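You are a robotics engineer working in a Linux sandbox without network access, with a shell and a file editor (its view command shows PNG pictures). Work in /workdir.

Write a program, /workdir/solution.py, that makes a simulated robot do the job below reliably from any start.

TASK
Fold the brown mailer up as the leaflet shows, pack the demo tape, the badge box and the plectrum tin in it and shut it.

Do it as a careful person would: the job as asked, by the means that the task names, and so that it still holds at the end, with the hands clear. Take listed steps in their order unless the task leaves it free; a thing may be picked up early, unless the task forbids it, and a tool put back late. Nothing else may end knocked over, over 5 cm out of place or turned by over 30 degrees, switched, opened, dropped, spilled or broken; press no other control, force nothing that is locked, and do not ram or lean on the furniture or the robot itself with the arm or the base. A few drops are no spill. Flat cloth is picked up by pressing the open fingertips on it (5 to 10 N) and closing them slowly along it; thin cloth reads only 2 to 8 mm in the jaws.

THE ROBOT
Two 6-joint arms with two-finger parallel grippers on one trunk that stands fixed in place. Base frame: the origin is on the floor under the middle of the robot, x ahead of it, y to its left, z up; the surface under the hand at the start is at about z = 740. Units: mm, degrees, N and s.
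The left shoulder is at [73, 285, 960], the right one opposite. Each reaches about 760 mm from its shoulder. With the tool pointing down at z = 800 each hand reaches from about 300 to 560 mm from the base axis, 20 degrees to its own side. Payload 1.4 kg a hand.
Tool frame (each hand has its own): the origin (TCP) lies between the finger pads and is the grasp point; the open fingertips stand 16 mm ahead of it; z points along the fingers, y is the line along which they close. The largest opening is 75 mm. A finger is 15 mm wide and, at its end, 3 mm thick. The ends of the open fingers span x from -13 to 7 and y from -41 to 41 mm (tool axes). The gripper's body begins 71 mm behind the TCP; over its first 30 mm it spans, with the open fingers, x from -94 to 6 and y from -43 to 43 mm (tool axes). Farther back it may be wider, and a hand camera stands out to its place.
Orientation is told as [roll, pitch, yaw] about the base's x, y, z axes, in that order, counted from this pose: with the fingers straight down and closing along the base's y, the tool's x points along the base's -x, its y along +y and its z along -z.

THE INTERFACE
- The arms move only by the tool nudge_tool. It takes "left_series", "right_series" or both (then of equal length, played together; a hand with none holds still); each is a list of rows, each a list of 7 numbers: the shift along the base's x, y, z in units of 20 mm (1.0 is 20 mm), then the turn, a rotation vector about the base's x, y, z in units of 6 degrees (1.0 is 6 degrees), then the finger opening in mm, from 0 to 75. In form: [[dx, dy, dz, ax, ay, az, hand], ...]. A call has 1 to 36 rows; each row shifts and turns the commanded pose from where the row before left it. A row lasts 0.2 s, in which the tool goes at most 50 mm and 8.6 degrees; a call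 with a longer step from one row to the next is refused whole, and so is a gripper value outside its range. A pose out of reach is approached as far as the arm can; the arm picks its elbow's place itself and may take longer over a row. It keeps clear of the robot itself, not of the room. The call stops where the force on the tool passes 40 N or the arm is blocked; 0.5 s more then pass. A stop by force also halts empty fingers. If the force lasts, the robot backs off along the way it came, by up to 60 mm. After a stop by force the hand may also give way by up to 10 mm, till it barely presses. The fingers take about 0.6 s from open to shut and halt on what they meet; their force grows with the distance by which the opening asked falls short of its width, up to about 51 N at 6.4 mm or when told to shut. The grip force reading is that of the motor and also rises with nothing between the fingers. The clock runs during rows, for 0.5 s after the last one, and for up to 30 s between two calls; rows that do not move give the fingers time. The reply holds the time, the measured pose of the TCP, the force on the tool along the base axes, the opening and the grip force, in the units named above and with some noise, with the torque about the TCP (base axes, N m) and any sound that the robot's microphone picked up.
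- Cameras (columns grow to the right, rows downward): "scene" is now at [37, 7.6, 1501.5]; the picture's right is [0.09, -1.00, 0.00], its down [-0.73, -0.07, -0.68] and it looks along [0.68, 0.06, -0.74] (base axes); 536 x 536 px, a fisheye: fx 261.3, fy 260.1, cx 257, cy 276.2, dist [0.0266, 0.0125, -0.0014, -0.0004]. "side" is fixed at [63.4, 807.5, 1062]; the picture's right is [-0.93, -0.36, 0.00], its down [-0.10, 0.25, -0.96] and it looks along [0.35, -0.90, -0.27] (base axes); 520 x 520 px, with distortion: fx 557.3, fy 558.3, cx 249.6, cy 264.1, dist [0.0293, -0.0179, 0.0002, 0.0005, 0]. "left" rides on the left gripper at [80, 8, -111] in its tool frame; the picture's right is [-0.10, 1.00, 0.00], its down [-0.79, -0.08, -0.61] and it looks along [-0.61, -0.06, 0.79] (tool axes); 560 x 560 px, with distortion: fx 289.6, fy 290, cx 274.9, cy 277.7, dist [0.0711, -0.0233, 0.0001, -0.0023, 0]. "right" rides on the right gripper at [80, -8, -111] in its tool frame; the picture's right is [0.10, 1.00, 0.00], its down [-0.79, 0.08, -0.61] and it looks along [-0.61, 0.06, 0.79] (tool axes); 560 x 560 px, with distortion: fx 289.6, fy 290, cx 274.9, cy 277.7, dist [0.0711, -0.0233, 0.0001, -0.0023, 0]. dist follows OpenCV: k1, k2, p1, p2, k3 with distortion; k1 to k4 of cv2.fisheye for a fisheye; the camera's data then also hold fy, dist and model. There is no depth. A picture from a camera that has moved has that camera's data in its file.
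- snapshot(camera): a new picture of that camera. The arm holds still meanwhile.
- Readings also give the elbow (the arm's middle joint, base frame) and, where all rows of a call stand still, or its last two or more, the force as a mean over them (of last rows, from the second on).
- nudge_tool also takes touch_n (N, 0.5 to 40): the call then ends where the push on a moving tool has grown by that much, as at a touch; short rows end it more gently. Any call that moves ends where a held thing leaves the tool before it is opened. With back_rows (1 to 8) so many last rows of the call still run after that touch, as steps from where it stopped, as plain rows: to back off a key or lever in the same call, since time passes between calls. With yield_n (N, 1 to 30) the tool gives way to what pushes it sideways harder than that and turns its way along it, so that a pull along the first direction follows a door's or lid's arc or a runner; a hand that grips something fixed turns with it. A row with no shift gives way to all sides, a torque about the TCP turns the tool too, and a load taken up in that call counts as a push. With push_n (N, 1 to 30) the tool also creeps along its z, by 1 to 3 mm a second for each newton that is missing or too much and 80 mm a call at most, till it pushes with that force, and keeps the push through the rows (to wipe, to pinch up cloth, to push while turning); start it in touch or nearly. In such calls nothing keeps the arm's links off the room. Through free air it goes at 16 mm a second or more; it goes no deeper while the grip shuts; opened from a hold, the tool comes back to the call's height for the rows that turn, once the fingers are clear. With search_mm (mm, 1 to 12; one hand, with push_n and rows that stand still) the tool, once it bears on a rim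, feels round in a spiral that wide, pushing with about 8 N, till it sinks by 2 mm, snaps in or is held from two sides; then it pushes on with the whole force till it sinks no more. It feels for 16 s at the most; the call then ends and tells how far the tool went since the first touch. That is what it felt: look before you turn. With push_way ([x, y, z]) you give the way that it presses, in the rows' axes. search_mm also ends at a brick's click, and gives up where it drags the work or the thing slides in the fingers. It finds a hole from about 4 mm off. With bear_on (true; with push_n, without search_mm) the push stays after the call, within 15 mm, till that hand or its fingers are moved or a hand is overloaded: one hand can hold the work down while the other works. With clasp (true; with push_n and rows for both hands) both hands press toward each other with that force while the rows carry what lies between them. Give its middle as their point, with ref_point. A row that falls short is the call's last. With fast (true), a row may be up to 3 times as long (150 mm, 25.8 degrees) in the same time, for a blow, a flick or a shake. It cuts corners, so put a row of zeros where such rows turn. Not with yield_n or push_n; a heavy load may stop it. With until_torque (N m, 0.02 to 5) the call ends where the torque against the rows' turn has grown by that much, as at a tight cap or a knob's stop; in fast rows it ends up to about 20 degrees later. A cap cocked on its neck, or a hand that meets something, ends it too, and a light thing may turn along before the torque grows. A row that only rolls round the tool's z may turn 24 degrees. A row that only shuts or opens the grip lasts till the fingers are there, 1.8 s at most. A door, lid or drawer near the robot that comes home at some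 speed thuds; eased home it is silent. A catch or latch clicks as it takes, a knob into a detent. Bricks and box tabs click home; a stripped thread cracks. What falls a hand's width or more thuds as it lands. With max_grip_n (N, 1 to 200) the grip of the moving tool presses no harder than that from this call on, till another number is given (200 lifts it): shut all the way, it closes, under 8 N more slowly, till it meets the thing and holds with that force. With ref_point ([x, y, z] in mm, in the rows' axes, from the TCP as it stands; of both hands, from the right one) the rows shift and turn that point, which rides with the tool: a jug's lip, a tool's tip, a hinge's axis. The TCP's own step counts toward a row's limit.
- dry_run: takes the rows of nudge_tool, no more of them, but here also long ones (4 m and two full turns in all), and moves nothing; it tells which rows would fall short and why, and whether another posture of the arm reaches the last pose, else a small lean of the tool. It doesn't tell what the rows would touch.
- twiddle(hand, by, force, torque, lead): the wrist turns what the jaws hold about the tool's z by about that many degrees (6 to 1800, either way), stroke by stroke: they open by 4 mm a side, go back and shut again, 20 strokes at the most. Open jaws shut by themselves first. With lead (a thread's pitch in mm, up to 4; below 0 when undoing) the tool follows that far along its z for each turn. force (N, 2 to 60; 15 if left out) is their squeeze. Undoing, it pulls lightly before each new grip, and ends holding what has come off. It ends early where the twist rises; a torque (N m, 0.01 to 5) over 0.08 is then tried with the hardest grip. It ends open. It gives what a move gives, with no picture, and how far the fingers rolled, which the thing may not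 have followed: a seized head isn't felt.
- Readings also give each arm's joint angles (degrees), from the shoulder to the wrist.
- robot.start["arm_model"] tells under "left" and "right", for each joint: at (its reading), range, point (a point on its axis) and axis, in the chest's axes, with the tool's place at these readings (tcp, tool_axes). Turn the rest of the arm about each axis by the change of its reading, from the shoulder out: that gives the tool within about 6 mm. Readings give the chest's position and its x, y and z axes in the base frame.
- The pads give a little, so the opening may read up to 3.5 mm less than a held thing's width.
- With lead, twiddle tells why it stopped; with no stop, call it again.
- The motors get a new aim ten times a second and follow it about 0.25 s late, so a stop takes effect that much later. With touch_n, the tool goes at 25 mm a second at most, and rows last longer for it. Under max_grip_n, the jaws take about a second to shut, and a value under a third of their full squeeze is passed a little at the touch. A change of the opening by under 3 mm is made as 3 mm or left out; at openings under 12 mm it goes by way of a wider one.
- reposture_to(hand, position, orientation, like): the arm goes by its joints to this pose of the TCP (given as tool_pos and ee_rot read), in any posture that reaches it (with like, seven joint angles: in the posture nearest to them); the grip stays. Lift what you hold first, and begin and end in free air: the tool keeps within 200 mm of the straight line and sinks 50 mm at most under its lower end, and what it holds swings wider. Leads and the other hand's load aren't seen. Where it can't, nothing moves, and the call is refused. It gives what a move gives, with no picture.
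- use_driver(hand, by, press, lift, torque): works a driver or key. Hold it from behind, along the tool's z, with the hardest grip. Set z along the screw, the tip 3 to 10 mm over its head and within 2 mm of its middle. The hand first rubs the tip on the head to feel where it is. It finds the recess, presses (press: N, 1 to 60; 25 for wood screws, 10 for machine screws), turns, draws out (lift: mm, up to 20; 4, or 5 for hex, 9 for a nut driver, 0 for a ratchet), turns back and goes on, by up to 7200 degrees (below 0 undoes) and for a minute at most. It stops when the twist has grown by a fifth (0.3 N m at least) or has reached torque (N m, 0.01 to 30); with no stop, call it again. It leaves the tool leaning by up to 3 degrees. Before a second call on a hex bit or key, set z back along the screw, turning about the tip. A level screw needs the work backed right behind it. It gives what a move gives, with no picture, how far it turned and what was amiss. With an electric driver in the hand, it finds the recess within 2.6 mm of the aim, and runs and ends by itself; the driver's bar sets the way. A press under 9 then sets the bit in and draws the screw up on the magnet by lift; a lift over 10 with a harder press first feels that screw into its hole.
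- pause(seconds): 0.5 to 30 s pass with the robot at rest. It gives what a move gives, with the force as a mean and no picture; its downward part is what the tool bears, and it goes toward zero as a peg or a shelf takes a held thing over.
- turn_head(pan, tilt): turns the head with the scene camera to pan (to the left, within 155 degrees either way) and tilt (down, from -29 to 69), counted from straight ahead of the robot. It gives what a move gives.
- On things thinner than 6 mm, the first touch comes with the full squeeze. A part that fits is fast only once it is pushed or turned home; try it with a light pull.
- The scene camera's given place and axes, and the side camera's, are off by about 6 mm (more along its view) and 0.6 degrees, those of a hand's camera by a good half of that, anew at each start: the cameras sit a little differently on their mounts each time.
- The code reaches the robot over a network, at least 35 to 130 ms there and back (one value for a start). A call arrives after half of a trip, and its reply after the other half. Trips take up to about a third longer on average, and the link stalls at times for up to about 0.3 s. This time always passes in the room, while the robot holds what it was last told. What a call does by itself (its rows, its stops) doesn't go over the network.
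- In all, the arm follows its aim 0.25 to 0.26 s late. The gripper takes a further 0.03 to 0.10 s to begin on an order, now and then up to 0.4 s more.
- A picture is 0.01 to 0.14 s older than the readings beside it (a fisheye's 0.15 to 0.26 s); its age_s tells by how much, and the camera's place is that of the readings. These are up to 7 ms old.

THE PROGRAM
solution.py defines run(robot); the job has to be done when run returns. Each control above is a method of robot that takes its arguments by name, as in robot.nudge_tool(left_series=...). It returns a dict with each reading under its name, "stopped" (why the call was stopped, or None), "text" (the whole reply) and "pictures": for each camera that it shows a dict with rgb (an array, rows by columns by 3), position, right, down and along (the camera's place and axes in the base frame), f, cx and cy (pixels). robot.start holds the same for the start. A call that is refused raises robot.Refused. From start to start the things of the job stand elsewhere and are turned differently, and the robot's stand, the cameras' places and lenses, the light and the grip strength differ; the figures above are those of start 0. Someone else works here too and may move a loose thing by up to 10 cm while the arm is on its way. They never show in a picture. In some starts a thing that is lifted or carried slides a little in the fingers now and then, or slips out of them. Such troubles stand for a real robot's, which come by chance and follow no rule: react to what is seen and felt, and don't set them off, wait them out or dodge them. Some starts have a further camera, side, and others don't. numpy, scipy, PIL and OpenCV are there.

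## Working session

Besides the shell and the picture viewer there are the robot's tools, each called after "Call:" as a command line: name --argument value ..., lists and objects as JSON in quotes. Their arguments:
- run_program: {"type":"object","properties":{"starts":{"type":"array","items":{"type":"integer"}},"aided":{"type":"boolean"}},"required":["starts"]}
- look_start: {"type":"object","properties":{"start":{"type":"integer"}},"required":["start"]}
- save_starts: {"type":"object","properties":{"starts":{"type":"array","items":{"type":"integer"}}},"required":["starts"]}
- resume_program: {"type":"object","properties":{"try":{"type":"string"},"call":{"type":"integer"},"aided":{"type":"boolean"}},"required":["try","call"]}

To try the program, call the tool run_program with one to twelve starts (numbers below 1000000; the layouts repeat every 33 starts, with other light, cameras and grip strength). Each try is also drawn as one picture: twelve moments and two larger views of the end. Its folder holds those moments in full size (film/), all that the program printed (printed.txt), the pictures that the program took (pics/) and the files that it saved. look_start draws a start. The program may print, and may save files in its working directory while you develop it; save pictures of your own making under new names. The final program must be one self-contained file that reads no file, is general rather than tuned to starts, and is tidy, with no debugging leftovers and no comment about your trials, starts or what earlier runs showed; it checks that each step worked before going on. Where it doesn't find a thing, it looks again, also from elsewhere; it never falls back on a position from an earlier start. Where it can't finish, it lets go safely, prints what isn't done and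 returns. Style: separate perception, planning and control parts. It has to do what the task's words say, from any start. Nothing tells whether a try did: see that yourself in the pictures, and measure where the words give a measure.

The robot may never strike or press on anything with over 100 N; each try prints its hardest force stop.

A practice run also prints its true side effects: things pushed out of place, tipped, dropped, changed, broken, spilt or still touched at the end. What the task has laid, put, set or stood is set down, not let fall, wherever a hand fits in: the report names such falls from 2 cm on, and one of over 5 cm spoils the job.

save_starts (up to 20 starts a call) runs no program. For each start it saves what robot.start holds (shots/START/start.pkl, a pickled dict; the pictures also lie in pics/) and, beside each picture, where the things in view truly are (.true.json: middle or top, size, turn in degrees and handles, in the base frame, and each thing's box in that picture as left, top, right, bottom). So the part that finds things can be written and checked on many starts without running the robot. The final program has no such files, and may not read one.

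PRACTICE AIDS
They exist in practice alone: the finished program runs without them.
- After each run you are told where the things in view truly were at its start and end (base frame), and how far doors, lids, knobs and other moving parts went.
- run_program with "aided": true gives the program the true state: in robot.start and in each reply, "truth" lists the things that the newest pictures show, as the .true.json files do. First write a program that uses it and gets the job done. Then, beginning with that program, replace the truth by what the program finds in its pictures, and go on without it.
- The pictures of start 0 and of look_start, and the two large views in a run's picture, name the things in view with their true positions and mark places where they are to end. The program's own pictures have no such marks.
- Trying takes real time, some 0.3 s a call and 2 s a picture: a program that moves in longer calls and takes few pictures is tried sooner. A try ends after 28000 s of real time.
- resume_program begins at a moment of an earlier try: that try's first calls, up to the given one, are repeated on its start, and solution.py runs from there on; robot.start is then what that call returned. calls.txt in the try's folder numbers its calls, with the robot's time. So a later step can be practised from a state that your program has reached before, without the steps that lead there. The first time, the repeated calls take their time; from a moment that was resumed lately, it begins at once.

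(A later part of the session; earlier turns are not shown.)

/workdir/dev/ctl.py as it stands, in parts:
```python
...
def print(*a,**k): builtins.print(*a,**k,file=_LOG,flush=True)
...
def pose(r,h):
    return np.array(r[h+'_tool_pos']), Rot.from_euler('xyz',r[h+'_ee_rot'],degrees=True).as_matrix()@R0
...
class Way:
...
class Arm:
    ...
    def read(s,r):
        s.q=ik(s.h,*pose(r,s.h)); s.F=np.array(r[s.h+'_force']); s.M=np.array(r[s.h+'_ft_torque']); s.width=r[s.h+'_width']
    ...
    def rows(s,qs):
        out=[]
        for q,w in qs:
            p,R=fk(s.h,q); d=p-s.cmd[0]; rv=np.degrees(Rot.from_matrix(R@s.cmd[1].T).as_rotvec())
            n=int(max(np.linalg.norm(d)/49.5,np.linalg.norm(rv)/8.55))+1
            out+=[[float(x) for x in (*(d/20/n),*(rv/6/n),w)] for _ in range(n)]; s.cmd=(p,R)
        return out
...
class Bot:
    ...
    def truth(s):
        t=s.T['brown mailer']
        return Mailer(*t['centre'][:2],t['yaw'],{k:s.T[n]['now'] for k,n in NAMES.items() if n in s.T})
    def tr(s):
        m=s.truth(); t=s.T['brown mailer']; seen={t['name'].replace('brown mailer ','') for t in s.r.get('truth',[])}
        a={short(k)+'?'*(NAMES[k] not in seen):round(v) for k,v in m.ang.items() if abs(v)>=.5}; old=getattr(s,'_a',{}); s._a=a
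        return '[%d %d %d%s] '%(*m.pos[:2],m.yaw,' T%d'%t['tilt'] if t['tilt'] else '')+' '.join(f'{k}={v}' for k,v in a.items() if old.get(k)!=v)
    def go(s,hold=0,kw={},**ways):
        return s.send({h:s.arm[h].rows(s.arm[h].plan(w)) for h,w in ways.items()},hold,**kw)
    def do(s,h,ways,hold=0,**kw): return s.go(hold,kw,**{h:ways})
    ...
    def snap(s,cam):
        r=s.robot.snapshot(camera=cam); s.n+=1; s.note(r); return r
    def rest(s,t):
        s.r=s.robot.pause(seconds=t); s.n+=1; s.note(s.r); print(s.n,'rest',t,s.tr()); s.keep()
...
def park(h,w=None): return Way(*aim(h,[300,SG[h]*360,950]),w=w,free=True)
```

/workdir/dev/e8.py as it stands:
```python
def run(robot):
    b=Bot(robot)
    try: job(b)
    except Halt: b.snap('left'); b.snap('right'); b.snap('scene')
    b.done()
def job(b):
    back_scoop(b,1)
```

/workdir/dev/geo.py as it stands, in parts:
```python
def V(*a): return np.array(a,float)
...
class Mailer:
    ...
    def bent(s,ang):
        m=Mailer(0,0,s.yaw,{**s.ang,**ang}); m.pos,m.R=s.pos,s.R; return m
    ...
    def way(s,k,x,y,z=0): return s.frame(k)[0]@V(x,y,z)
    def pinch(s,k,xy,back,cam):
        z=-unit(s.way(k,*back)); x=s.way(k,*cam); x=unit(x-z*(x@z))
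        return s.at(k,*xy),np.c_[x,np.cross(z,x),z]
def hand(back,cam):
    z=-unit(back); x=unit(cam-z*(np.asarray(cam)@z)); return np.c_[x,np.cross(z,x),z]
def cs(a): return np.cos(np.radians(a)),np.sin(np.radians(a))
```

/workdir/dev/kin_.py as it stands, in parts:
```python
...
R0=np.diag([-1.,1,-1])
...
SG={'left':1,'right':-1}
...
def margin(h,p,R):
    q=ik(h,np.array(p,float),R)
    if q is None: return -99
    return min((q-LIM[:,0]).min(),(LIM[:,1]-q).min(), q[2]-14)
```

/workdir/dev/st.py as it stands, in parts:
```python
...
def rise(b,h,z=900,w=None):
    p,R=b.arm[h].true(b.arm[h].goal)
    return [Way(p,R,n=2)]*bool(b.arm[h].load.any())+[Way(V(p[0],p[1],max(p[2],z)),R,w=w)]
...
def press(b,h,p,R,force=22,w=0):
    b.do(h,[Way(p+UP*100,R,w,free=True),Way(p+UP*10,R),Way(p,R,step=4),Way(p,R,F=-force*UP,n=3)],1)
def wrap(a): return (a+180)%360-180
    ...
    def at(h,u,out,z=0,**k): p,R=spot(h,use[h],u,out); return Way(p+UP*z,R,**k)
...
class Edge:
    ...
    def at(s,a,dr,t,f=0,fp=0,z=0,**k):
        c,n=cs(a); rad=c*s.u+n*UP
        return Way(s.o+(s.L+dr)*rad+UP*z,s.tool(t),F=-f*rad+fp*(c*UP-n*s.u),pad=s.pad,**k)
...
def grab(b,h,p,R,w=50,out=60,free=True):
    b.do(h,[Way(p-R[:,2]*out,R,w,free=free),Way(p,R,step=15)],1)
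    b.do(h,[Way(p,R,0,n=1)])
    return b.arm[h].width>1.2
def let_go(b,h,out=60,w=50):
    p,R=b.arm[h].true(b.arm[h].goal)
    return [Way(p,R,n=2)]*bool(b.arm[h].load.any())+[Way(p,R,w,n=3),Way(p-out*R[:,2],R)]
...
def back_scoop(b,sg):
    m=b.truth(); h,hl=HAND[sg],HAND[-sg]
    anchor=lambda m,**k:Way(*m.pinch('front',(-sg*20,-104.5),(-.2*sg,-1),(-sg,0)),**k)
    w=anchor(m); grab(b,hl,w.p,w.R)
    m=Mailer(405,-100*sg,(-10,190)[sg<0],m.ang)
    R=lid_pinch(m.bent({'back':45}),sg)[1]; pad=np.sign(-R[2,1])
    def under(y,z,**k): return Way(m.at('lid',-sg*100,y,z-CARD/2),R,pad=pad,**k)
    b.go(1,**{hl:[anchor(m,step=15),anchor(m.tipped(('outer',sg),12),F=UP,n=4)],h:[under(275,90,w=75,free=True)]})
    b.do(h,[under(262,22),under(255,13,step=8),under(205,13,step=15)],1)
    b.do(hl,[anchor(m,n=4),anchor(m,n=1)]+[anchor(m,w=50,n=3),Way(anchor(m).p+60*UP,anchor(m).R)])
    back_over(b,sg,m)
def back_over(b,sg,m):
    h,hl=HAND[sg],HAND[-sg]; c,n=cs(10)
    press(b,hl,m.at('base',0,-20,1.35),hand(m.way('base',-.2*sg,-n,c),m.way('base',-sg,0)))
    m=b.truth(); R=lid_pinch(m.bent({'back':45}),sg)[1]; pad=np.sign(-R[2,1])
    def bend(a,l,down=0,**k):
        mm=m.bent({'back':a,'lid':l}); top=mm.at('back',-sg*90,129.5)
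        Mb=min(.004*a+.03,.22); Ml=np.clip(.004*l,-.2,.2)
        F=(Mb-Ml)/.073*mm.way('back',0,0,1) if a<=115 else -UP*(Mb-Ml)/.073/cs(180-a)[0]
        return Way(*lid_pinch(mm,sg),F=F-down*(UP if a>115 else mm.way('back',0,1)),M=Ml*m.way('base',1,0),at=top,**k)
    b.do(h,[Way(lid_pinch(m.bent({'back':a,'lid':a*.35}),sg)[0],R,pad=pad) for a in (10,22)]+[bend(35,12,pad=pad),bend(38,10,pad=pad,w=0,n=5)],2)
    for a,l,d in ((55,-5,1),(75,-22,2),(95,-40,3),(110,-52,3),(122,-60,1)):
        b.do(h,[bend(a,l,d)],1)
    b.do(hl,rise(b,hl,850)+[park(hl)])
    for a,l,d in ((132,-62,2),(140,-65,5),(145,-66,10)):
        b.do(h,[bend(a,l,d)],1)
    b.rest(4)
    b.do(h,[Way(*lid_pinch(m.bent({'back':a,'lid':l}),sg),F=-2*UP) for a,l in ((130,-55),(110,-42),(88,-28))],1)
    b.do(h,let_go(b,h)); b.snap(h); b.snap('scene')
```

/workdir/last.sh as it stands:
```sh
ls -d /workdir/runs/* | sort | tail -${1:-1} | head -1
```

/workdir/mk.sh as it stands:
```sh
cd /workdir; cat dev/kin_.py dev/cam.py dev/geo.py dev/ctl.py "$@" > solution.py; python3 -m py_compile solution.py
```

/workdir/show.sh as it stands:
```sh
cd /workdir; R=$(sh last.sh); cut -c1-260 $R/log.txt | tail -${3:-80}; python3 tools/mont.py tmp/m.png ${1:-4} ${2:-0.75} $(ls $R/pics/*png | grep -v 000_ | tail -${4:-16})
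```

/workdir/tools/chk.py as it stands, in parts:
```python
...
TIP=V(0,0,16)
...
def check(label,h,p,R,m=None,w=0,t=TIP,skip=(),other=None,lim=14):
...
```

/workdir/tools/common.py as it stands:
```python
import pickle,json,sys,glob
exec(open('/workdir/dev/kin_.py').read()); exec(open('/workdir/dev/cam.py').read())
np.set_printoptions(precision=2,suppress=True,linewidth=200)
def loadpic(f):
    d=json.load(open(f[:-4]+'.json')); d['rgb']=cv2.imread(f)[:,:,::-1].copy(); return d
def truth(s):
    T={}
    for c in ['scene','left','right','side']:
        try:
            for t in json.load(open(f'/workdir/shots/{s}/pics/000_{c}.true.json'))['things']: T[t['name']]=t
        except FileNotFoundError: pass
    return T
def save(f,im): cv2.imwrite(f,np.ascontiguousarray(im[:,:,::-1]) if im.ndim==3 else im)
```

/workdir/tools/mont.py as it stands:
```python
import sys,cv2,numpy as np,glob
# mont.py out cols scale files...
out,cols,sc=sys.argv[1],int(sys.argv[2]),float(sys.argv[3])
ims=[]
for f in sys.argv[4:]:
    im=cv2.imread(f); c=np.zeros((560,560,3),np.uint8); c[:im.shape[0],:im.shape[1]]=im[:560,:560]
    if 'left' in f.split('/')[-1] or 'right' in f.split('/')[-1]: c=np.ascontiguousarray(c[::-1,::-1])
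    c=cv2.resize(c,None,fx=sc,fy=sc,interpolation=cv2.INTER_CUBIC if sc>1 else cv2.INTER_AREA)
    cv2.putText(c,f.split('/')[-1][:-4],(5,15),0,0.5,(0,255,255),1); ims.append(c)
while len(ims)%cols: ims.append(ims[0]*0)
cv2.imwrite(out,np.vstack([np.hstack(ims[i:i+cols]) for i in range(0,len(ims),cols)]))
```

```bash
cd /workdir; sh show.sh 4 0.6 40 4
```

```text
resumed /workdir/runs/030_start31/state.pkl 51
52 r(-23,-63,46) F(0,0,0) e(-2,1,-1) r(0,0,0) w49.9 [373 -106 -4] front=81 bear+=1 fear-=-1 outer-=-2  
53 r(-23,-64,46) F(-0,-1,1) e(-3,1,-1) r(-0,0,-0) w2.5 [373 -105 -4] front=82 outer-=-1  
54 r(-12,-67,74) F(-2,-1,0) e(5,3,5) r(1,-2,0) w2.5 l(-103,270,89) F(2,1,0) e(-0,-1,0) r(0,0,0) w74.4 [414 -95 -9 T10] front=80 back=-1 bear+?=1 outer+=2  
55 l(-109,202,9) F(0,0,2) e(-4,1,-2) r(0,1,0) w74.4 [414 -95 -9 T10]   
56 r(-24,-63,106) F(-0,0,-1) e(-2,1,-2) r(0,0,-1) w49.6 [408 -101 -11 T5] front=81 back=1 outer+=0 wing-=1  
57 r(-8,-21,-4) F(1,0,20) e(-5,-1,-6) r(-1,1,-0) w0.0 [408 -101 -11] back=7 lid=4 bear+=1 wing-=3  
58 l(-110,160,92) F(-1,1,1) e(-6,-1,-3) r(-0,1,-0) w2.2 [408 -102 -11] back=38 lid=10 wing-=1  
59 l(-111,146,105) F(2,2,-4) e(-6,3,-7) r(0,2,0) w2.2 [408 -102 -11] back=48 lid=3 wing-=2  
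60 l(-112,123,119) F(-2,8,3) e(-7,6,-6) r(1,2,1) w2.2 [408 -102 -11] back=65 lid=-10  
61 l(-112,90,125) F(-5,6,8) e(-8,1,-3) r(0,1,-0) w2.2 [408 -102 -11] back=91 lid=-35 wing-=1  
62 l(-112,67,123) F(-2,5,4) e(-8,-1,-3) r(-0,1,-1) w2.2 [408 -102 -11] back=108 lid=-50  
63 l(-113,53,115) F(-2,-0,10) e(-9,2,-7) r(1,2,-1) w2.2 [408 -102 -11] back=121 lid=-60 wing-=-1  
64 r(-57,-273,210) F(1,0,-0) e(-1,1,2) r(0,-0,0) w0.0 [408 -102 -11] back=122 lid=-61 bear+?=1 wing+=1  
65 l(-113,32,109) F(-1,-1,7) e(-9,-0,-9) r(0,2,-1) w2.2 [408 -102 -11] back=135 lid=-66 bear-=-1  
66 l(-114,21,107) F(-2,1,13) e(-9,2,-5) r(0,2,-1) w2.2 [408 -102 -11] back=139 lid=-64 bear-=-4  
67 l(-115,14,104) F(-1,-0,18) e(-11,3,-4) r(1,2,-1) w2.2 [408 -102 -11] back=142 bear-=-10  
68 rest 4 [408 -102 -11] back=147 lid=-68 bear-=-24
69 l(-109,93,128) F(1,-1,1) e(-5,1,-4) r(0,1,-1) w2.2 [408 -100 -11] back=89 lid=-29 bear-=-8  
70 l(-136,121,175) F(0,-2,-1) e(1,1,1) r(-0,-0,-0) w50.2 [408 -101 -10] back=78 lid=-32 wing-=3  
END [408 -101 -10] front=81 back=78 lid=-32 bear+?=1 wing+=1 fear-=-1 bear-=-8 wing-=3 real 97 sim 182
```

```bash
cd /workdir; cat > tmp/p3.py <<'E'
exec(open('/workdir/tools/chk.py').read())
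def fit(h,p,R): return margin(h,p-R@TIP,R)
A={'front':81,'back':78,'lid':-32}
for X in (350,380):
 for Y in (0,-40):
  m=Mailer(X,Y,-90,A)
  for k,sy in (('fear',-1),('bear',1)):
    out=[]
    for cam in (1,-1):
      for lean in (-20,-10,0,10,20):
        c,n=cs(lean)
        ms=[fit('right',*m.bent({(k,1):a}).pinch((k,1),(123,sy*105),(n,sy*c),(cam,0))) for a in (0,30,60,90,120,155)]
        out.append((min(ms[1:]),cam,lean,np.array(ms)))
    for o in sorted(out,key=lambda o:-o[0])[:3]: print(X,Y,k,*o[1:])
m=Mailer(350,0,-90,A)
H=check('hold','left',m.at('base',-125,0,1.35),aim_R:=hand(m.way('base',-.15,-.15,1),V(-1,0,0)),m,skip=(('outer',-1),))
for k,sy in (('fear',-1),('bear',1)):
  for cam in (1,-1):
    for a in (0,30,90,155):
        mm=m.bent({(k,1):a}); check(f'{k}{cam} {a}','right',*mm.pinch((k,1),(123,sy*105),(0,sy),(cam,0)),mm,skip=((k,1),),other=H,lim=8)
E
python3 tmp/p3.py
```

```text
350 0 fear -1 10 [ 1. 34. 52. 43. 37. 38.]
350 0 fear -1 0 [-6. 27. 53. 54. 51. 52.]
350 0 fear -1 20 [ 7. 40. 45. 31. 23. 23.]
350 0 bear 1 0 [21. 20. 20. 20. 21. 21.]
350 0 bear 1 10 [27. 34. 36. 34. 28. 19.]
350 0 bear 1 20 [33. 47. 52. 47. 35. 15.]
350 -40 fear -1 10 [11. 39. 53. 45. 41. 42.]
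350 -40 fear -1 0 [ 3. 35. 47. 55. 55. 55.]
350 -40 fear -1 20 [18. 42. 45. 34. 28. 29.]
350 -40 bear 1 0 [24. 23. 23. 23. 23. 24.]
350 -40 bear 1 10 [29. 35. 38. 37. 32. 23.]
350 -40 bear 1 20 [33. 47. 53. 50. 39. 21.]
380 0 fear -1 10 [ 4. 36. 49. 39. 34. 35.]
380 0 fear -1 0 [-2. 30. 55. 51. 49. 50.]
380 0 fear -1 -10 [-9. 24. 54. 58. 60. 60.]
380 0 bear 1 0 [14. 13. 13. 13. 14. 15.]
380 0 bear 1 10 [21. 28. 31. 29. 23. 13.]
380 0 bear 1 20 [28. 42. 48. 44. 31.  9.]
380 -40 fear -1 10 [13. 43. 50. 42. 38. 40.]
380 -40 fear -1 0 [ 6. 37. 54. 54. 53. 54.]
380 -40 fear -1 -10 [-1. 31. 48. 51. 53. 52.]
380 -40 bear 1 10 [23. 30. 33. 32. 27. 18.]
380 -40 bear 1 0 [18. 17. 17. 17. 17. 18.]
380 -40 bear 1 20 [27. 42. 49. 47. 36. 16.]
      hold l mg  55 q[ 26.  31. 120.  17.  86.  27.]  fing-bear-:7 fing-wing-:6 body-lid:12 body-wing-:2
   fear1 0 r mg  47 q[ 48.  18. 128.  28.  97. -42.]  fing-front:3
  fear1 30 r mg  46 q[ 49.  17. 129.  28.  97. -72.]  fing-front:3
  fear1 90 r mg -14 q[  48.   16.  131.   27.   97. -132.]  fing-front:2
 fear1 155 r mg -43 q[ 47.  15. 132.  27.  97. 161.]  fing-front:-1
  fear-1 0 r mg  -6 q[ 34.   7. 142.  23.  95. 124.] 
 fear-1 30 r mg  27 q[ 31.  13. 133.  27.  95.  91.] 
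 fear-1 90 r mg  54 q[ 38.  25. 113.  34.  95.  37.] 
fear-1 155 r mg  52 q[ 51.  30. 108.  36.  97. -14.]  fing-front:1
   bear1 0 r mg  21 q[ 29.  52.  71.  67.  84. -61.]  fing-back:3 fing-lid:-1 fing-wing+:-1 body-lid:-1 body-wing+:-1 wrist-flap:-1
  bear1 30 r mg  20 q[ 29.  53.  70.  68.  84. -32.]  fing-back:3 fing-lid:-1 fing-wing+:-1 body-lid:-1 body-wing+:-1 wrist-flap:-1
  bear1 90 r mg  20 q[28. 53. 70. 68. 84. 27.]  fing-back:2 fing-lid:-1 fing-wing+:-1 body-lid:-1 body-flap:0 body-wing+:-1 wrist-flap:-1
 bear1 155 r mg  21 q[27. 51. 73. 67. 85. 92.]  fing-back:-1 fing-lid:-1 fing-wing+:-1 body-lid:-1 body-wing+:-1 wrist-flap:-1
  bear-1 0 r mg  10 q[ 19.  44.  85.  62.  86. 108.]  fing-wing+:-1 body-wing+:-1
 bear-1 30 r mg -24 q[ 22.  37.  96.  58.  86. 142.]  body-wing+:2 cam-lid:8 cam-flap:8
 bear-1 90 r mg -29 q[  34.   35.   97.   58.   83. -147.]  cam-lid:5 cam-flap:-1
bear-1 155 r mg  19 q[ 38.  53.  67.  69.  83. -77.]  fing-back:1 fing-lid:2 body-lid:-1
```

```bash
cd /workdir; cat > tmp/p3.py <<'E'
exec(open('/workdir/tools/chk.py').read())
A={'front':81,'back':78,'lid':-32}
m=Mailer(350,0,-90,A)
H=check('hold','left',m.at('base',-200,-20,1.35),hand(m.way('base',-.2,-.1,1),V(-1,0,0)),m,skip=(('inner',-1),))
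for k,sy,cam,lean,wall in (('fear',-1,-1,10,'front'),('bear',1,1,20,'back'),('bear',1,1,25,'back')):
    c,n=cs(lean)
    for a in (0,20,50,90,125,155):
        mm=m.bent({(k,1):a,wall:86}); check(f'{k}{lean} {a}','right',*mm.pinch((k,1),(120,sy*105),(n,sy*c),(cam,0)),mm,w=30*(a<30),skip=((k,1),),other=H,lim=8)
# box carry
def fit(h,p,R): return margin(h,p-R@TIP,R)
for h in SG:
  for cam in (1,-1):
    for lean in (-20,0,20):
      c,n=cs(lean)
      print(h,cam,lean,np.array([fit(h,*Mailer(405-55*u,-100+100*u,-10-80*u,A).pinch('front',(0,-104),(n,-c),(cam,0))) for u in (0,.25,.5,.75,1)]))
E
python3 tmp/p3.py
```

```text
      hold l mg  46 q[ 12.  26. 129.  16.  80.  13.] 
  fear10 0 r mg   2 q[ 26.   9. 142.  21.  83. 116.] 
 fear10 20 r mg  24 q[ 24.  16. 132.  28.  82.  94.] 
 fear10 50 r mg  50 q[ 26.  26. 116.  38.  83.  65.] 
 fear10 90 r mg  37 q[33. 37. 98. 51. 87. 33.] 
fear10 125 r mg  32 q[42. 42. 89. 56. 91.  7.] 
fear10 155 r mg  33 q[ 50.  41.  91.  55.  96. -15.]  fing-front:2
  bear20 0 r mg  47 q[ 24.  35.  99.  41.  70. -65.]  fing-lid:-1 fing-wing+:-1 body-lid:-1 body-wing+:-1
 bear20 20 r mg  56 q[ 25.  31. 106.  32.  74. -43.]  fing-lid:0 fing-wing+:-1 body-lid:-1 body-flap:3 body-wing+:-1
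 bear20 50 r mg  63 q[ 29.  27. 112.  25.  84. -10.]  fing-lid:6 fing-wing+:6 body-lid:7 body-wing+:-1
 bear20 90 r mg  59 q[ 34.  29. 108.  29.  99.  33.]  fing-lid:6 fing-wing+:6
bear20 125 r mg  43 q[ 37.  36.  96.  45. 107.  71.]  fing-back:6 fing-lid:6 fing-wing+:5 body-lid:-1 body-flap:6 body-wing+:1
bear20 155 r mg  15 q[ 37.  45.  82.  61. 107. 103.]  fing-back:-1 fing-lid:-1 fing-wing+:4 body-lid:-1 body-wing+:-1 wrist-flap:8
  bear25 0 r mg  49 q[ 21.  34. 102.  39.  65. -66.]  fing-lid:2 fing-wing+:-1 body-lid:-0 body-wing+:-1
 bear25 20 r mg  61 q[ 23.  28. 111.  27.  71. -43.]  fing-lid:6 fing-wing+:-1 body-lid:-0 body-wing+:-1
 bear25 50 r mg  57 q[ 28.  24. 118.  17.  83. -10.]  body-wing+:3
 bear25 90 r mg  61 q[ 36.  26. 114.  23. 102.  34.] 
bear25 125 r mg  45 q[ 40.  35.  98.  43. 112.  73.]  body-lid:3
bear25 155 r mg  12 q[ 40.  46.  79.  64. 112. 106.]  fing-back:-0 fing-lid:-0 body-lid:-1 body-wing+:-1
left 1 -20 [-10. -32. -55. -44. -16.]
left 1 0 [-99. -31. -52. -49. -24.]
left 1 20 [-99. -99. -51. -55. -34.]
left -1 -20 [-99.  35.  55.  67.  54.]
left -1 0 [-99. -99.  10.  34.  48.]
left -1 20 [-99. -99. -99. -99.  20.]
right 1 -20 [-22.  13.  45.  40.  20.]
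right 1 0 [-29.   2.  34.  57.  48.]
right 1 20 [-39. -11.  21.  49.  54.]
right -1 -20 [ 50.  46.  26.  -6. -34.]
right -1 0 [ 48.  57.  38.   7. -24.]
right -1 20 [ 20.  38.  50.  18. -16.]
```

```bash
cd /workdir; python3 - <<'E'
s=open('dev/st.py').read()
s=s.replace("((55,-5,1),(75,-22,2),(95,-40,3),(110,-52,3),(122,-60,1))","((55,-5,1),(75,-24,2),(95,-46,3),(110,-62,3),(122,-74,1))").replace("((132,-62,2),(140,-65,5),(145,-66,10))","((132,-82,2),(140,-88,5),(146,-90,10))").replace("((130,-55),(110,-42),(88,-28))","((130,-80),(110,-66),(85,-48))")
s+='''def move_box(b,x,y,yaw):
    for _ in range(4):
        m=b.truth(); dy=wrap(yaw-m.yaw)
        if abs(dy)<4 and np.hypot(x-m.pos[0],y-m.pos[1])<12: return
        def at(k,u):
            h,cam,lean=k; c,n=cs(lean)
            return Mailer(m.pos[0]+(x-m.pos[0])*u,m.pos[1]+(y-m.pos[1])*u,m.yaw+dy*u,m.ang).pinch('front',(0,-104.5),(n,-c),(cam,0))
        def rate(k,end):
            p,R=at(k,0); q,S=at(k,end)
            out=min([fit(k[0],*at(k,end*u)) for u in (0,.5,1)]+[fit(k[0],p-60*R[:,2],R),fit(k[0],q-60*S[:,2],S)])
            return min(out,25)+30*end-abs(k[2])/10 if out>12 else out-100
        k,end=max((((h,cam,lean),end) for h in SG for cam in (1,-1) for lean in (-20,0,20) for end in (1,.75,.5,.3)),key=lambda k:rate(*k))
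        print('move',k,end,rate(k,end)); h=k[0]; grab(b,h,*at(k,0)); n=int(end*abs(dy)/10)+2
        b.do(h,[Way(*at(k,end*u/n),F=.5*UP,step=15) for u in range(1,n+1)],2)
        b.do(h,let_go(b,h)+[park(h)])
def hold_flap(b,s):
    m=b.truth(); press(b,HAND[s*-1],m.at('base',s*200,-20,1.35),hand(m.way('base',.2*s,-.1,1),V(-1,0,0)),18)
def ear(b,k,s,top=152):
    m=b.truth(); h=HAND[-s]; sy,cam,lean,wall=((-1,-1,10,'front'),(1,1,20,'back'))[k=='bear']; c,n=cs(lean); a0=m.ang[k,s]
    def held(a,w=None):
        mm=m.bent({(k,s):a,wall:w or m.ang[wall]}); return mm.pinch((k,s),(s*120,sy*105),(s*n,sy*c),(s*cam,0))
    R=held(max(a0,20))[1]; p=held(a0)[0]
    b.do(h,[Way(p+UP*70,R,36,free=True),Way(p,R,step=15)],1)
    b.do(h,[Way(*held(max(a0,20)),w=0,n=4)],2)
    for a in (60,100,130,top): b.do(h,[Way(*held(u,88),n=1) for u in np.linspace(a0 if a==60 else last,a,6)[1:] if u>20],1); last=a
    b.rest(3)
    b.do(h,[Way(*held(u,88),n=1) for u in np.linspace(top,95,8)[1:]],1)
    p,R=held(95,88)
    b.do(h,[Way(p,R,30,n=3),Way(p+UP*70,R)]); b.snap(h); print(b.tr())
def ears(b):
    for s in (1,-1):
        hold_flap(b,-s)
        ear(b,'fear',s); ear(b,'bear',s)
        b.go(**{HAND[-s]:[park(HAND[-s])],HAND[s]:rise(b,HAND[s],850)+[park(HAND[s])]})
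    b.snap('scene')
'''
open('dev/st.py','w').write(s)
s=open('dev/e8.py').read()
s=s[:s.index('def job')]+'''def job(b):
    back_over(b,1,b.truth())
    b.do('left',[park('left')])
    move_box(b,350,0,-90)
    ears(b)
'''
open('dev/e8.py','w').write(s)
E
sh mk.sh dev/st.py dev/e8.py
```

```text
(no output)
```

Call:
resume_program --try "034_start31" --call 56 --aided true

```text
start 31: the program ran to its end; ended at 166 s after 10 calls; force stops 0; side effects: mo box is still touched; mo box left dust is still touched; picture: runs/035_start31/film.png
truly, at the start (base frame, mm): brown mailer middle [425.0, -23.0, 741.0], turned -86.0 degrees; demo tape middle [535.0, 317.0, 775.0], turned -55.0 degrees; brown mailer inside top [429.0, -23.0, 743.0], turned -86.0 degrees; badge box middle [358.0, -341.0, 749.0], turned 90.0 degrees; plectrum tin middle [563.0, -209.0, 748.0], turned 96.0 degrees; brown mailer left front ear middle [326.0, 82.0, 741.0], turned to -0.0 degrees (shut 90.0, open 0.0); brown mailer left outer wall middle [416.0, 104.0, 741.0], turned to -0.0 degrees (shut 90.0, open 0.0); brown mailer left wall top middle [413.0, 144.0, 741.0], turned to 0.0 degrees (shut 90.0, open 0.0); brown mailer front wall middle [333.0, -30.0, 741.0], turned to -0.0 degrees (shut 90.0, open 0.0); brown mailer left inner wall middle [410.0, 183.0, 741.0], turned to 0.0 degrees (shut 90.0, open 0.0); brown mailer right front ear middle [342.0, -142.0, 741.0], turned to -0.0 degrees (shut 90.0, open 0.0); brown mailer right inner wall middle [441.0, -229.0, 741.0], turned to 0.0 degrees (shut 90.0, open 0.0); brown mailer right wall top middle [438.0, -190.0, 741.0], turned to 0.0 degrees (shut 90.0, open 0.0); brown mailer right outer wall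 middle [435.0, -150.0, 741.0], turned to -0.0 degrees (shut 90.0, open 0.0); brown mailer left back ear middle [508.0, 96.0, 741.0], turned to 0.0 degrees (shut 90.0, open 0.0); brown mailer back wall middle [518.0, -16.0, 741.0], turned to -0.0 degrees (shut 90.0, open 0.0)
truly, at the end (base frame, mm): brown mailer middle [408.0, -102.0, 741.0], turned -10.0 degrees; demo tape middle [377.0, 469.0, 775.0], turned 21.0 degrees; brown mailer inside top [409.0, -98.0, 743.0], turned -10.0 degrees; badge box middle [341.0, -495.0, 749.0], turned -180.0 degrees; plectrum tin middle [445.0, -492.0, 748.0], turned 0.0 degrees; brown mailer left lid wing middle [314.0, -23.0, 847.0], turned to -1.5 degrees (shut 90.0, open 0.0); brown mailer front wall middle [397.0, -163.0, 777.0], turned to 81.1 degrees (shut 90.0, open 0.0); brown mailer back wall middle [415.0, -62.0, 774.0], turned to 116.6 degrees (shut 90.0, open 0.0); brown mailer left back ear middle [304.0, -42.0, 773.0], turned to 0.1 degrees (shut 90.0, open 0.0); brown mailer left front ear middle [286.0, -143.0, 776.0], turned to -1.1 degrees (shut 90.0, open 0.0); brown mailer lid middle [419.0, -42.0, 847.0], turned to -68.9 degrees (shut 90.0, open 0.0); brown mailer right front ear middle [508.0, -182.0, 776.0], turned to 0.3 degrees (shut 90.0, open 0.0); brown mailer left outer wall middle [282.0, -79.0, 742.0], turned to 0.1 degrees (shut 90.0, open 0.0); brown mailer right back ear middle [526.0, -82.0, 773.0], turned to 1.3 degrees (shut 90.0, open 0.0); brown mailer right outer wall middle [533.0, -124.0, 742.0], turned to 0.5 degrees (shut 90.0, open 0.0); brown mailer tuck flap middle [429.0, 16.0, 912.0], turned to 0.1 degrees (shut 90.0, open 0.0)
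truly, parts that move: brown mailer left front ear turns from 90 (shut) to 0 (open) degrees: -0 at the start, -1.1 to -0 on the way, -1.1 at the end; brown mailer left outer wall turns from 90 (shut) to 0 (open) degrees: -0 at the start, -1.5 to 0.1 on the way, 0.1 at the end; brown mailer left wall top turns from 90 (shut) to 0 (open) degrees: 0 at the start, -0.1 to 0 on the way, -0.1 at the end; brown mailer front wall turns from 90 (shut) to 0 (open) degrees: -0 at the start, -0 to 81.6 on the way, 81.1 at the end; brown mailer left inner wall turns from 90 (shut) to 0 (open) degrees: 0 at the start, -0.2 to 0 on the way, -0.2 at the end; brown mailer right front ear turns from 90 (shut) to 0 (open) degrees: -0 at the start, -0 to 0.4 on the way, 0.3 at the end; brown mailer right inner wall turns from 90 (shut) to 0 (open) degrees: 0 at the start, 0 to 0 on the way, 0 at the end; brown mailer right wall top turns from 90 (shut) to 0 (open) degrees: 0 at the start, 0 to 0.2 on the way, 0.2 at the end
```

```bash
cd /workdir; sh show.sh 4 0.6 90 8
```

```text
resumed /workdir/runs/034_start31/state.pkl 56
57 r(-6,-22,-5) F(2,1,19) e(-6,-2,-7) r(-1,1,-0) w0.0 [408 -101 -11] front=81 back=7 lid=4 bear+=1 outer+=0 fear-=-1 wing-=3  
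58 l(-108,157,94) F(0,-1,0) e(-4,-2,-1) r(-0,0,-0) w1.9 [408 -101 -11] back=42 lid=5  
59 l(-109,143,106) F(2,1,-6) e(-5,1,-6) r(0,1,0) w2.2 [408 -101 -11] back=51 lid=0 wing-=1  
60 l(-109,127,116) F(-1,7,2) e(-6,7,-7) r(1,1,1) w2.2 [408 -102 -10] back=63 lid=-10 wing-=2  
61 l(-109,98,120) F(-6,6,6) e(-6,1,-3) r(0,1,-0) w2.2 [408 -102 -10] back=90 lid=-40  
62 l(-110,80,116) F(-4,4,6) e(-7,1,-3) r(0,1,-1) w2.2 [408 -102 -10] back=105 lid=-57  
63 l(-111,70,108) F(-2,1,10) e(-8,4,-4) r(1,1,-1) w2.2 [408 -102 -10] back=116 lid=-69 wing-=-2  ["ed as far as the arm can: row 2 (row 2: the arm would meet the robot's body; short by 19.0 mm and 4.0 degrees)"]
END [408 -102 -10] front=81 back=117 lid=-69 bear+=1 outer+=0 fear-=-1 wing-=-2 real 28 sim 166
```

```bash
cd /workdir; cat > tmp/p4.py <<'E'
exec(open('/workdir/tools/chk.py').read())
np.set_printoptions(precision=0)
m0=Mailer(408,-102,-10,{'front':81}); c,n=cs(35)
for a,l in ((110,-62),(116,-69),(122,-74),(55,-5),(45,0)):
    m=m0.bent({'back':a,'lid':l}); p,R=m.pinch('lid',(-104,197),(-n,c),(-1,0)); C=check(f'{a}','left',p,R)
    print({k:(v.min(0),v.max(0)) for k,v in C.items() if k in('cam','wrist')})
E
python3 tmp/p4.py; cat > dev/e9.py <<'E'
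import re
def probe(b,h,A,B):
    a=b.arm[h]; p0,R0_=pose(b.r,h); rows=[]
    for p,R in (A,B):
        p=p-R@TIP; rows.append([float(x) for x in (*((p-p0)/20),*(np.degrees(Rot.from_matrix(R@R0_.T).as_rotvec())/6),0)]); p0,R0_=p,R
    try: r=b.robot.dry_run(**{h+'_series':rows}); return r['text'][:400].replace('\n',' | ')
    except Exception as e: return str(e)[:300]
def run(robot):
    b=Bot(robot); b.go(**{h:[park(h,0)] for h in SG})
    for name,R in (('vert',R0),('leanL',hand(V(0,1,1),V(-1,0,0))),('lid',Mailer(408,-102,-10,{'back':122,'lid':-74}).pinch('lid',(0,0),(-cs(35)[1],cs(35)[0]),(-1,0))[1]),('back30',hand(V(-.5,0,.87),V(-1,0,0))),('camL',hand(UP,V(0,1,0)))):
        for y in (-10,150):
            for z in (750,800,850):
                print(name,y,z,probe(b,'left',(V(400,y,z),R),(V(180,y,z),R)))
E
sh mk.sh dev/st.py dev/e9.py
```

```text
       110 l mg  30 q[ 41.   7. 145. -23.  80.  49.] 
{'cam': (array([155.,  31., 878.]), array([269.,  91., 957.])), 'wrist': (array([199.,  46., 962.]), array([ 350.,  186., 1090.]))}
       116 l mg  30 q[ 41.   8. 145. -26.  80.  51.]  cam-platf:23
{'cam': (array([154.,  26., 873.]), array([268.,  86., 952.])), 'wrist': (array([199.,  42., 956.]), array([ 348.,  183., 1085.]))}
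       122 l mg  31 q[ 43.  10. 144. -25.  82.  51.]  cam-platf:21
{'cam': (array([152.,  18., 871.]), array([266.,  77., 950.])), 'wrist': (array([198.,  31., 956.]), array([ 346.,  174., 1083.]))}
        55 l mg  25 q[ 29.   2. 150. -21.  72.  40.] 
{'cam': (array([165.,  94., 872.]), array([279., 152., 953.])), 'wrist': (array([207., 113., 960.]), array([ 369.,  237., 1085.]))}
        45 l mg  21 q[ 23.   7. 154. -30.  64.  40.]  cam-platf:16
{'cam': (array([169., 112., 856.]), array([283., 174., 933.])), 'wrist': (array([210., 144., 937.]), array([ 374.,  258., 1063.]))}
```

Call:
run_program --starts '[31]' --aided true

```text
start 31: the program ran to its end; ended at 3 s after 31 calls; force stops 0; side effects: none; picture: runs/036_start31/film.png
truly, at the start (base frame, mm): brown mailer middle [425.0, -23.0, 741.0], turned -86.0 degrees; demo tape middle [535.0, 317.0, 775.0], turned -55.0 degrees; brown mailer inside top [429.0, -23.0, 743.0], turned -86.0 degrees; badge box middle [358.0, -341.0, 749.0], turned 90.0 degrees; plectrum tin middle [563.0, -209.0, 748.0], turned 96.0 degrees; brown mailer left front ear middle [326.0, 82.0, 741.0], turned to -0.0 degrees (shut 90.0, open 0.0); brown mailer left outer wall middle [416.0, 104.0, 741.0], turned to -0.0 degrees (shut 90.0, open 0.0); brown mailer left wall top middle [413.0, 144.0, 741.0], turned to 0.0 degrees (shut 90.0, open 0.0); brown mailer front wall middle [333.0, -30.0, 741.0], turned to -0.0 degrees (shut 90.0, open 0.0); brown mailer left inner wall middle [410.0, 183.0, 741.0], turned to 0.0 degrees (shut 90.0, open 0.0); brown mailer right front ear middle [342.0, -142.0, 741.0], turned to -0.0 degrees (shut 90.0, open 0.0); brown mailer right inner wall middle [441.0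, -229.0, 741.0], turned to 0.0 degrees (shut 90.0, open 0.0); brown mailer right wall top middle [438.0, -190.0, 741.0], turned to 0.0 degrees (shut 90.0, open 0.0); brown mailer right outer wall middle [435.0, -150.0, 741.0], turned to -0.0 degrees (shut 90.0, open 0.0); brown mailer left back ear middle [508.0, 96.0, 741.0], turned to 0.0 degrees (shut 90.0, open 0.0); brown mailer back wall middle [518.0, -16.0, 741.0], turned to -0.0 degrees (shut 90.0, open 0.0)
truly, at the end (base frame, mm): brown mailer middle [425.0, -23.0, 741.0], turned -86.0 degrees; demo tape middle [535.0, 317.0, 775.0], turned -55.0 degrees; brown mailer inside top [429.0, -23.0, 743.0], turned -86.0 degrees; badge box middle [358.0, -341.0, 749.0], turned 90.0 degrees; plectrum tin middle [563.0, -209.0, 748.0], turned 96.0 degrees; brown mailer right inner wall middle [441.0, -229.0, 741.0], turned to 0.0 degrees (shut 90.0, open 0.0); brown mailer left inner wall middle [410.0, 183.0, 741.0], turned to 0.0 degrees (shut 90.0, open 0.0); brown mailer right wall top middle [438.0, -190.0, 741.0], turned to 0.0 degrees (shut 90.0, open 0.0); brown mailer right front ear middle [342.0, -142.0, 741.0], turned to -0.0 degrees (shut 90.0, open 0.0); brown mailer left wall top middle [413.0, 144.0, 741.0], turned to 0.0 degrees (shut 90.0, open 0.0); brown mailer right outer wall middle [435.0, -150.0, 741.0], turned to -0.0 degrees (shut 90.0, open 0.0); brown mailer left front ear middle [326.0, 82.0, 741.0], turned to -0.0 degrees (shut 90.0, open 0.0); brown mailer left outer wall middle [416.0, 104.0, 741.0], turned to -0.0 degrees (shut 90.0, open 0.0); brown mailer right back ear middle [525.0, -129.0, 741.0], turned to 0.0 degrees (shut 90.0, open 0.0); brown mailer front wall middle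 [333.0, -30.0, 741.0], turned to -0.0 degrees (shut 90.0, open 0.0); brown mailer left back ear middle [508.0, 96.0, 741.0], turned to 0.0 degrees (shut 90.0, open 0.0)
truly, parts that move: brown mailer left front ear turns from 90 (shut) to 0 (open) degrees: -0 at the start, -0 to -0 on the way, -0 at the end; brown mailer left outer wall turns from 90 (shut) to 0 (open) degrees: -0 at the start, -0 to -0 on the way, -0 at the end; brown mailer left wall top turns from 90 (shut) to 0 (open) degrees: 0 at the start, 0 to 0 on the way, 0 at the end; brown mailer front wall turns from 90 (shut) to 0 (open) degrees: -0 at the start, -0 to -0 on the way, -0 at the end; brown mailer left inner wall turns from 90 (shut) to 0 (open) degrees: 0 at the start, 0 to 0 on the way, 0 at the end; brown mailer right front ear turns from 90 (shut) to 0 (open) degrees: -0 at the start, -0 to -0 on the way, -0 at the end; brown mailer right inner wall turns from 90 (shut) to 0 (open) degrees: 0 at the start, 0 to 0 on the way, 0 at the end; brown mailer right wall top turns from 90 (shut) to 0 (open) degrees: 0 at the start, 0 to 0 on the way, 0 at the end
```

```bash
cd /workdir; R=$(sh last.sh); head -3 $R/log.txt; grep -o '^[a-zA-Z0-9]* -\?[0-9]* [0-9]* \|row [12][^|]\{0,90\}' $R/log.txt | tr '\n' ' ' | sed 's/\(vert\|leanL\|lid\|back30\|camL\) /\n&/g' | cut -c1-200
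```

```text
1 l(-392,-97,208) F(1,2,-1) e(-1,1,-1) r(0,0,-0) w0.0 r(329,-146,208) F(-1,1,2) e(2,2,-0) r(0,-0,0) w0.0 [425 -23 -86]   
vert -10 750 every row is in reach
vert -10 800 every row is in reach

vert -10 750  
vert -10 800  
vert -10 850  
vert 150 750  
vert 150 800  
vert 150 850  
leanL -10 750  row 2 (row 2: the arm would meet the robot's body; short by 89.0 mm and 0.0 degrees; no clear p 
leanL -10 800  
leanL -10 850  
leanL 150 750  row 2 (row 2: the arm would meet the robot's body; short by 88.0 mm and 0.0 degrees; no clear p 
leanL 150 800  row 2 (row 2: the arm would meet the robot's body; short by 22.0 mm and 0.0 degrees; no clear p 
leanL 150 850  row 2 (row 2: the arm would meet the robot's body; short by 26.0 mm and 0.0 degrees; no clear p 
lid -10 750  row 2 (row 2: the arm would meet the robot's body; short by 138.0 mm and 0.0 degrees; no clear  
lid -10 800  row 2 (row 2: the arm would meet the robot's body; short by 140.0 mm and 0.0 degrees; no clear  
lid -10 850  
lid 150 750  row 2 (row 2: the arm would meet the robot's body; short by 138.0 mm and 0.0 degrees; no clear  
lid 150 800  row 2 (row 2: the arm would meet the robot's body; short by 140.0 mm and 0.0 degrees; no clear  
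lid 150 850  row 2 (row 2: the arm would meet the robot's body; short by 70.0 mm and 0.0 degrees; no clear p 
back30 -10 750  row 2 (row 2: the arm would meet the robot's body; short by 143.0 mm and 0.0 degrees; no clear  
back30 -10 800  row 2 (row 2: the arm would meet the robot's body; short by 24.0 mm and 0.0 degrees; no clear p 
back30 -10 850  
back30 150 750  row 2 (row 2: the arm would meet the robot's body; short by 144.0 mm and 0.0 degrees; no clear  
back30 150 800  row 2 (row 2: the arm would meet the robot's body; short by 26.0 mm and 0.0 degrees; no clear p 
back30 150 850  
camL -10 750  row 2 (row 2: the arm would meet the robot's body; short by 30.0 mm and 0.0 degrees; no clear p 
camL -10 800  row 2 (row 2: the arm would meet the robot's body; short by 4.0 mm and 0.0 degrees; no clear po 
camL -10 850  
camL 150 750  row 2 (row 2: the arm would meet the robot's body; short by 30.0 mm and 0.0 degrees; no clear p 
camL 150 800  row 2 (row 2: the arm would meet the robot's body; short by 4.0 mm and 0.0 degrees; no clear po 
camL 150 850  
```

```bash
cd /workdir; sed -i 's/m=Mailer(405,-100\*sg,(-10,190)\[sg<0\],m.ang)/m=Mailer(410,-95*sg,(-22,202)[sg<0],m.ang)/' dev/st.py; sed -i 's/back_over(b,1,b.truth())/back_scoop(b,1)/' dev/e8.py; sh mk.sh dev/st.py dev/e8.py
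```

```text
(no output)
```

Call:
resume_program --try "030_start31" --call 51 --aided true

```text
start 31: the program ran to its end; ended at 172 s after 19 calls; force stops 0; side effects: mo box left dust is still touched; picture: runs/037_start31/film.png
truly, at the start (base frame, mm): brown mailer middle [425.0, -23.0, 741.0], turned -86.0 degrees; demo tape middle [535.0, 317.0, 775.0], turned -55.0 degrees; brown mailer inside top [429.0, -23.0, 743.0], turned -86.0 degrees; badge box middle [358.0, -341.0, 749.0], turned 90.0 degrees; plectrum tin middle [563.0, -209.0, 748.0], turned 96.0 degrees; brown mailer left front ear middle [326.0, 82.0, 741.0], turned to -0.0 degrees (shut 90.0, open 0.0); brown mailer left outer wall middle [416.0, 104.0, 741.0], turned to -0.0 degrees (shut 90.0, open 0.0); brown mailer left wall top middle [413.0, 144.0, 741.0], turned to 0.0 degrees (shut 90.0, open 0.0); brown mailer front wall middle [333.0, -30.0, 741.0], turned to -0.0 degrees (shut 90.0, open 0.0); brown mailer left inner wall middle [410.0, 183.0, 741.0], turned to 0.0 degrees (shut 90.0, open 0.0); brown mailer right front ear middle [342.0, -142.0, 741.0], turned to -0.0 degrees (shut 90.0, open 0.0); brown mailer right inner wall middle [441.0, -229.0, 741.0], turned to 0.0 degrees (shut 90.0, open 0.0); brown mailer right wall top middle [438.0, -190.0, 741.0], turned to 0.0 degrees (shut 90.0, open 0.0); brown mailer right outer wall middle [435.0, -150.0, 741.0], turned to -0.0 degrees (shut 90.0, open 0.0); brown mailer left back ear middle [508.0, 96.0, 741.0], turned to 0.0 degrees (shut 90.0, open 0.0); brown mailer back wall middle [518.0, -16.0, 741.0], turned to -0.0 degrees (shut 90.0, open 0.0)
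truly, at the end (base frame, mm): brown mailer middle [412.0, -97.0, 741.0], turned -23.0 degrees; demo tape middle [377.0, 469.0, 775.0], turned 21.0 degrees; brown mailer inside top [413.0, -93.0, 743.0], turned -23.0 degrees; badge box middle [341.0, -495.0, 749.0], turned -180.0 degrees; plectrum tin middle [445.0, -492.0, 748.0], turned 0.0 degrees; brown mailer left lid wing middle [327.0, -23.0, 832.0], turned to 0.1 degrees (shut 90.0, open 0.0); brown mailer left back ear middle [320.0, -24.0, 766.0], turned to -5.6 degrees (shut 90.0, open 0.0); brown mailer lid middle [426.0, -63.0, 832.0], turned to -87.9 degrees (shut 90.0, open 0.0); brown mailer left outer wall middle [294.0, -48.0, 742.0], turned to 0.1 degrees (shut 90.0, open 0.0); brown mailer left wall top middle [257.0, -32.0, 742.0], turned to -0.1 degrees (shut 90.0, open 0.0); brown mailer tuck flap middle [447.0, -12.0, 900.0], turned to 0.1 degrees (shut 90.0, open 0.0); brown mailer left front ear middle [284.0, -111.0, 776.0], turned to -1.1 degrees (shut 90.0, open 0.0); brown mailer back wall middle [423.0, -70.0, 766.0], turned to 138.9 degrees (shut 90.0, open 0.0); brown mailer left inner wall middle [221.0, -17.0, 741.0], turned to -0.2 degrees (shut 90.0, open 0.0); brown mailer front wall middle [388.0, -154.0, 777.0], turned to 81.0 degrees (shut 90.0, open 0.0); brown mailer right lid wing middle [524.0, -105.0, 832.0], turned to 1.2 degrees (shut 90.0, open 0.0)
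truly, parts that move: brown mailer left front ear turns from 90 (shut) to 0 (open) degrees: -0 at the start, -1.1 to -0 on the way, -1.1 at the end; brown mailer left outer wall turns from 90 (shut) to 0 (open) degrees: -0 at the start, -1.5 to 0.1 on the way, 0.1 at the end; brown mailer left wall top turns from 90 (shut) to 0 (open) degrees: 0 at the start, -0.1 to 0 on the way, -0.1 at the end; brown mailer front wall turns from 90 (shut) to 0 (open) degrees: -0 at the start, -0 to 81.6 on the way, 81 at the end; brown mailer left inner wall turns from 90 (shut) to 0 (open) degrees: 0 at the start, -0.2 to 0 on the way, -0.2 at the end; brown mailer right front ear turns from 90 (shut) to 0 (open) degrees: -0 at the start, -0 to 0.4 on the way, 0.2 at the end; brown mailer right inner wall turns from 90 (shut) to 0 (open) degrees: 0 at the start, 0 to 0 on the way, 0 at the end; brown mailer right wall top turns from 90 (shut) to 0 (open) degrees: 0 at the start, 0 to 0.2 on the way, 0.2 at the end
```

```bash
cd /workdir; sh show.sh 4 0.6 70 8
```

```text
resumed /workdir/runs/030_start31/state.pkl 51
52 r(-23,-63,46) F(0,0,0) e(-2,1,-1) r(0,0,0) w49.9 [373 -106 -4] front=81 bear+=1 fear-=-1 outer-=-2  
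53 r(-23,-64,46) F(-0,-1,0) e(-3,1,-1) r(-0,0,-0) w2.5 [373 -105 -4] front=82 outer-=-1  
54 r(-12,-67,74) F(-2,-1,2) e(5,4,5) r(1,-2,0) w2.5 l(-103,269,86) F(0,0,1) e(0,-0,-2) r(0,0,0) w74.4 [420 -91 -21 T10] front=80 back=-1 bear+?=1 outer+=2  
55 l(-105,200,12) F(1,1,0) e(-1,0,1) r(-0,-0,-0) w74.7 [420 -91 -21 T10]   
56 r(-25,-63,106) F(0,-0,-1) e(-1,1,-1) r(0,0,-0) w49.6 [413 -96 -22 T6] front=81 back=1 lid=1 outer+=0  
57 r(-9,-23,-5) F(1,2,20) e(-6,-2,-7) r(-1,1,-0) w0.0 [413 -96 -22] back=9 lid=5 bear+=1 wing-=2  
58 l(-106,158,95) F(-1,1,-0) e(-2,-2,0) r(-1,-0,-0) w1.9 [413 -96 -22] back=42 wing-=1  
59 l(-106,144,107) F(1,3,-5) e(-2,2,-4) r(0,0,0) w2.2 [413 -96 -22] back=52 lid=-2 wing-=2  
60 l(-106,125,118) F(-3,8,1) e(-3,7,-5) r(1,1,1) w2.2 [412 -96 -22] back=65 lid=-12  
61 l(-107,97,121) F(-4,6,5) e(-4,3,-3) r(0,1,0) w2.2 [412 -96 -22] back=90 lid=-40  
62 l(-107,78,117) F(-2,4,5) e(-4,1,-2) r(0,1,-0) w2.2 [412 -96 -22] back=107 lid=-58 wing-=1  
63 l(-108,64,103) F(1,-0,10) e(-5,0,-9) r(1,1,-1) w2.2 [412 -96 -22] back=123 lid=-76 wing-=-1  
64 r(-6,-286,209) F(2,1,0) e(-1,1,1) r(0,-0,-0) w0.0 [412 -96 -22] back=124 bear+?=1 wing+=1  
65 l(-110,50,97) F(-2,-1,7) e(-5,-1,-9) r(0,1,-1) w2.2 [412 -97 -23] back=135 lid=-85  
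66 l(-111,45,94) F(-2,1,10) e(-6,3,-6) r(0,1,-0) w2.2 [412 -97 -23] back=138 lid=-87 bear-=-4  
67 l(-111,44,94) F(-1,0,9) e(-7,11,-3) r(-4,1,-0) w2.2 [412 -97 -23] back=139 lid=-88 bear-=-5  ["ed as far as the arm can: row 1 (row 1: the arm would meet the robot's body; short by 18.0 mm and 5.0 degrees)"]
END [412 -97 -23] front=81 back=139 lid=-88 bear+?=1 wing+=1 fear-=-1 bear-=-6 real 56 sim 172
```

```bash
cd /workdir; python3 - <<'E'
s=open('dev/st.py').read()
s=s.replace("((132,-82,2),(140,-88,5),(146,-90,10))","((130,-90,0),(140,-76,4),(146,-70,8))").replace("((130,-80),(110,-66),(85,-48))","((130,-66),(110,-58),(85,-48))")
open('dev/st.py','w').write(s)
s=open('dev/e8.py').read()
s=s[:s.index('def job')]+'''def job(b):
    back_over(b,1,b.truth())
    b.do('left',[park('left')])
    move_box(b,350,0,-90)
    ears(b)
'''
open('dev/e8.py','w').write(s)
E
sh mk.sh dev/st.py dev/e8.py
```

```text
(no output)
```

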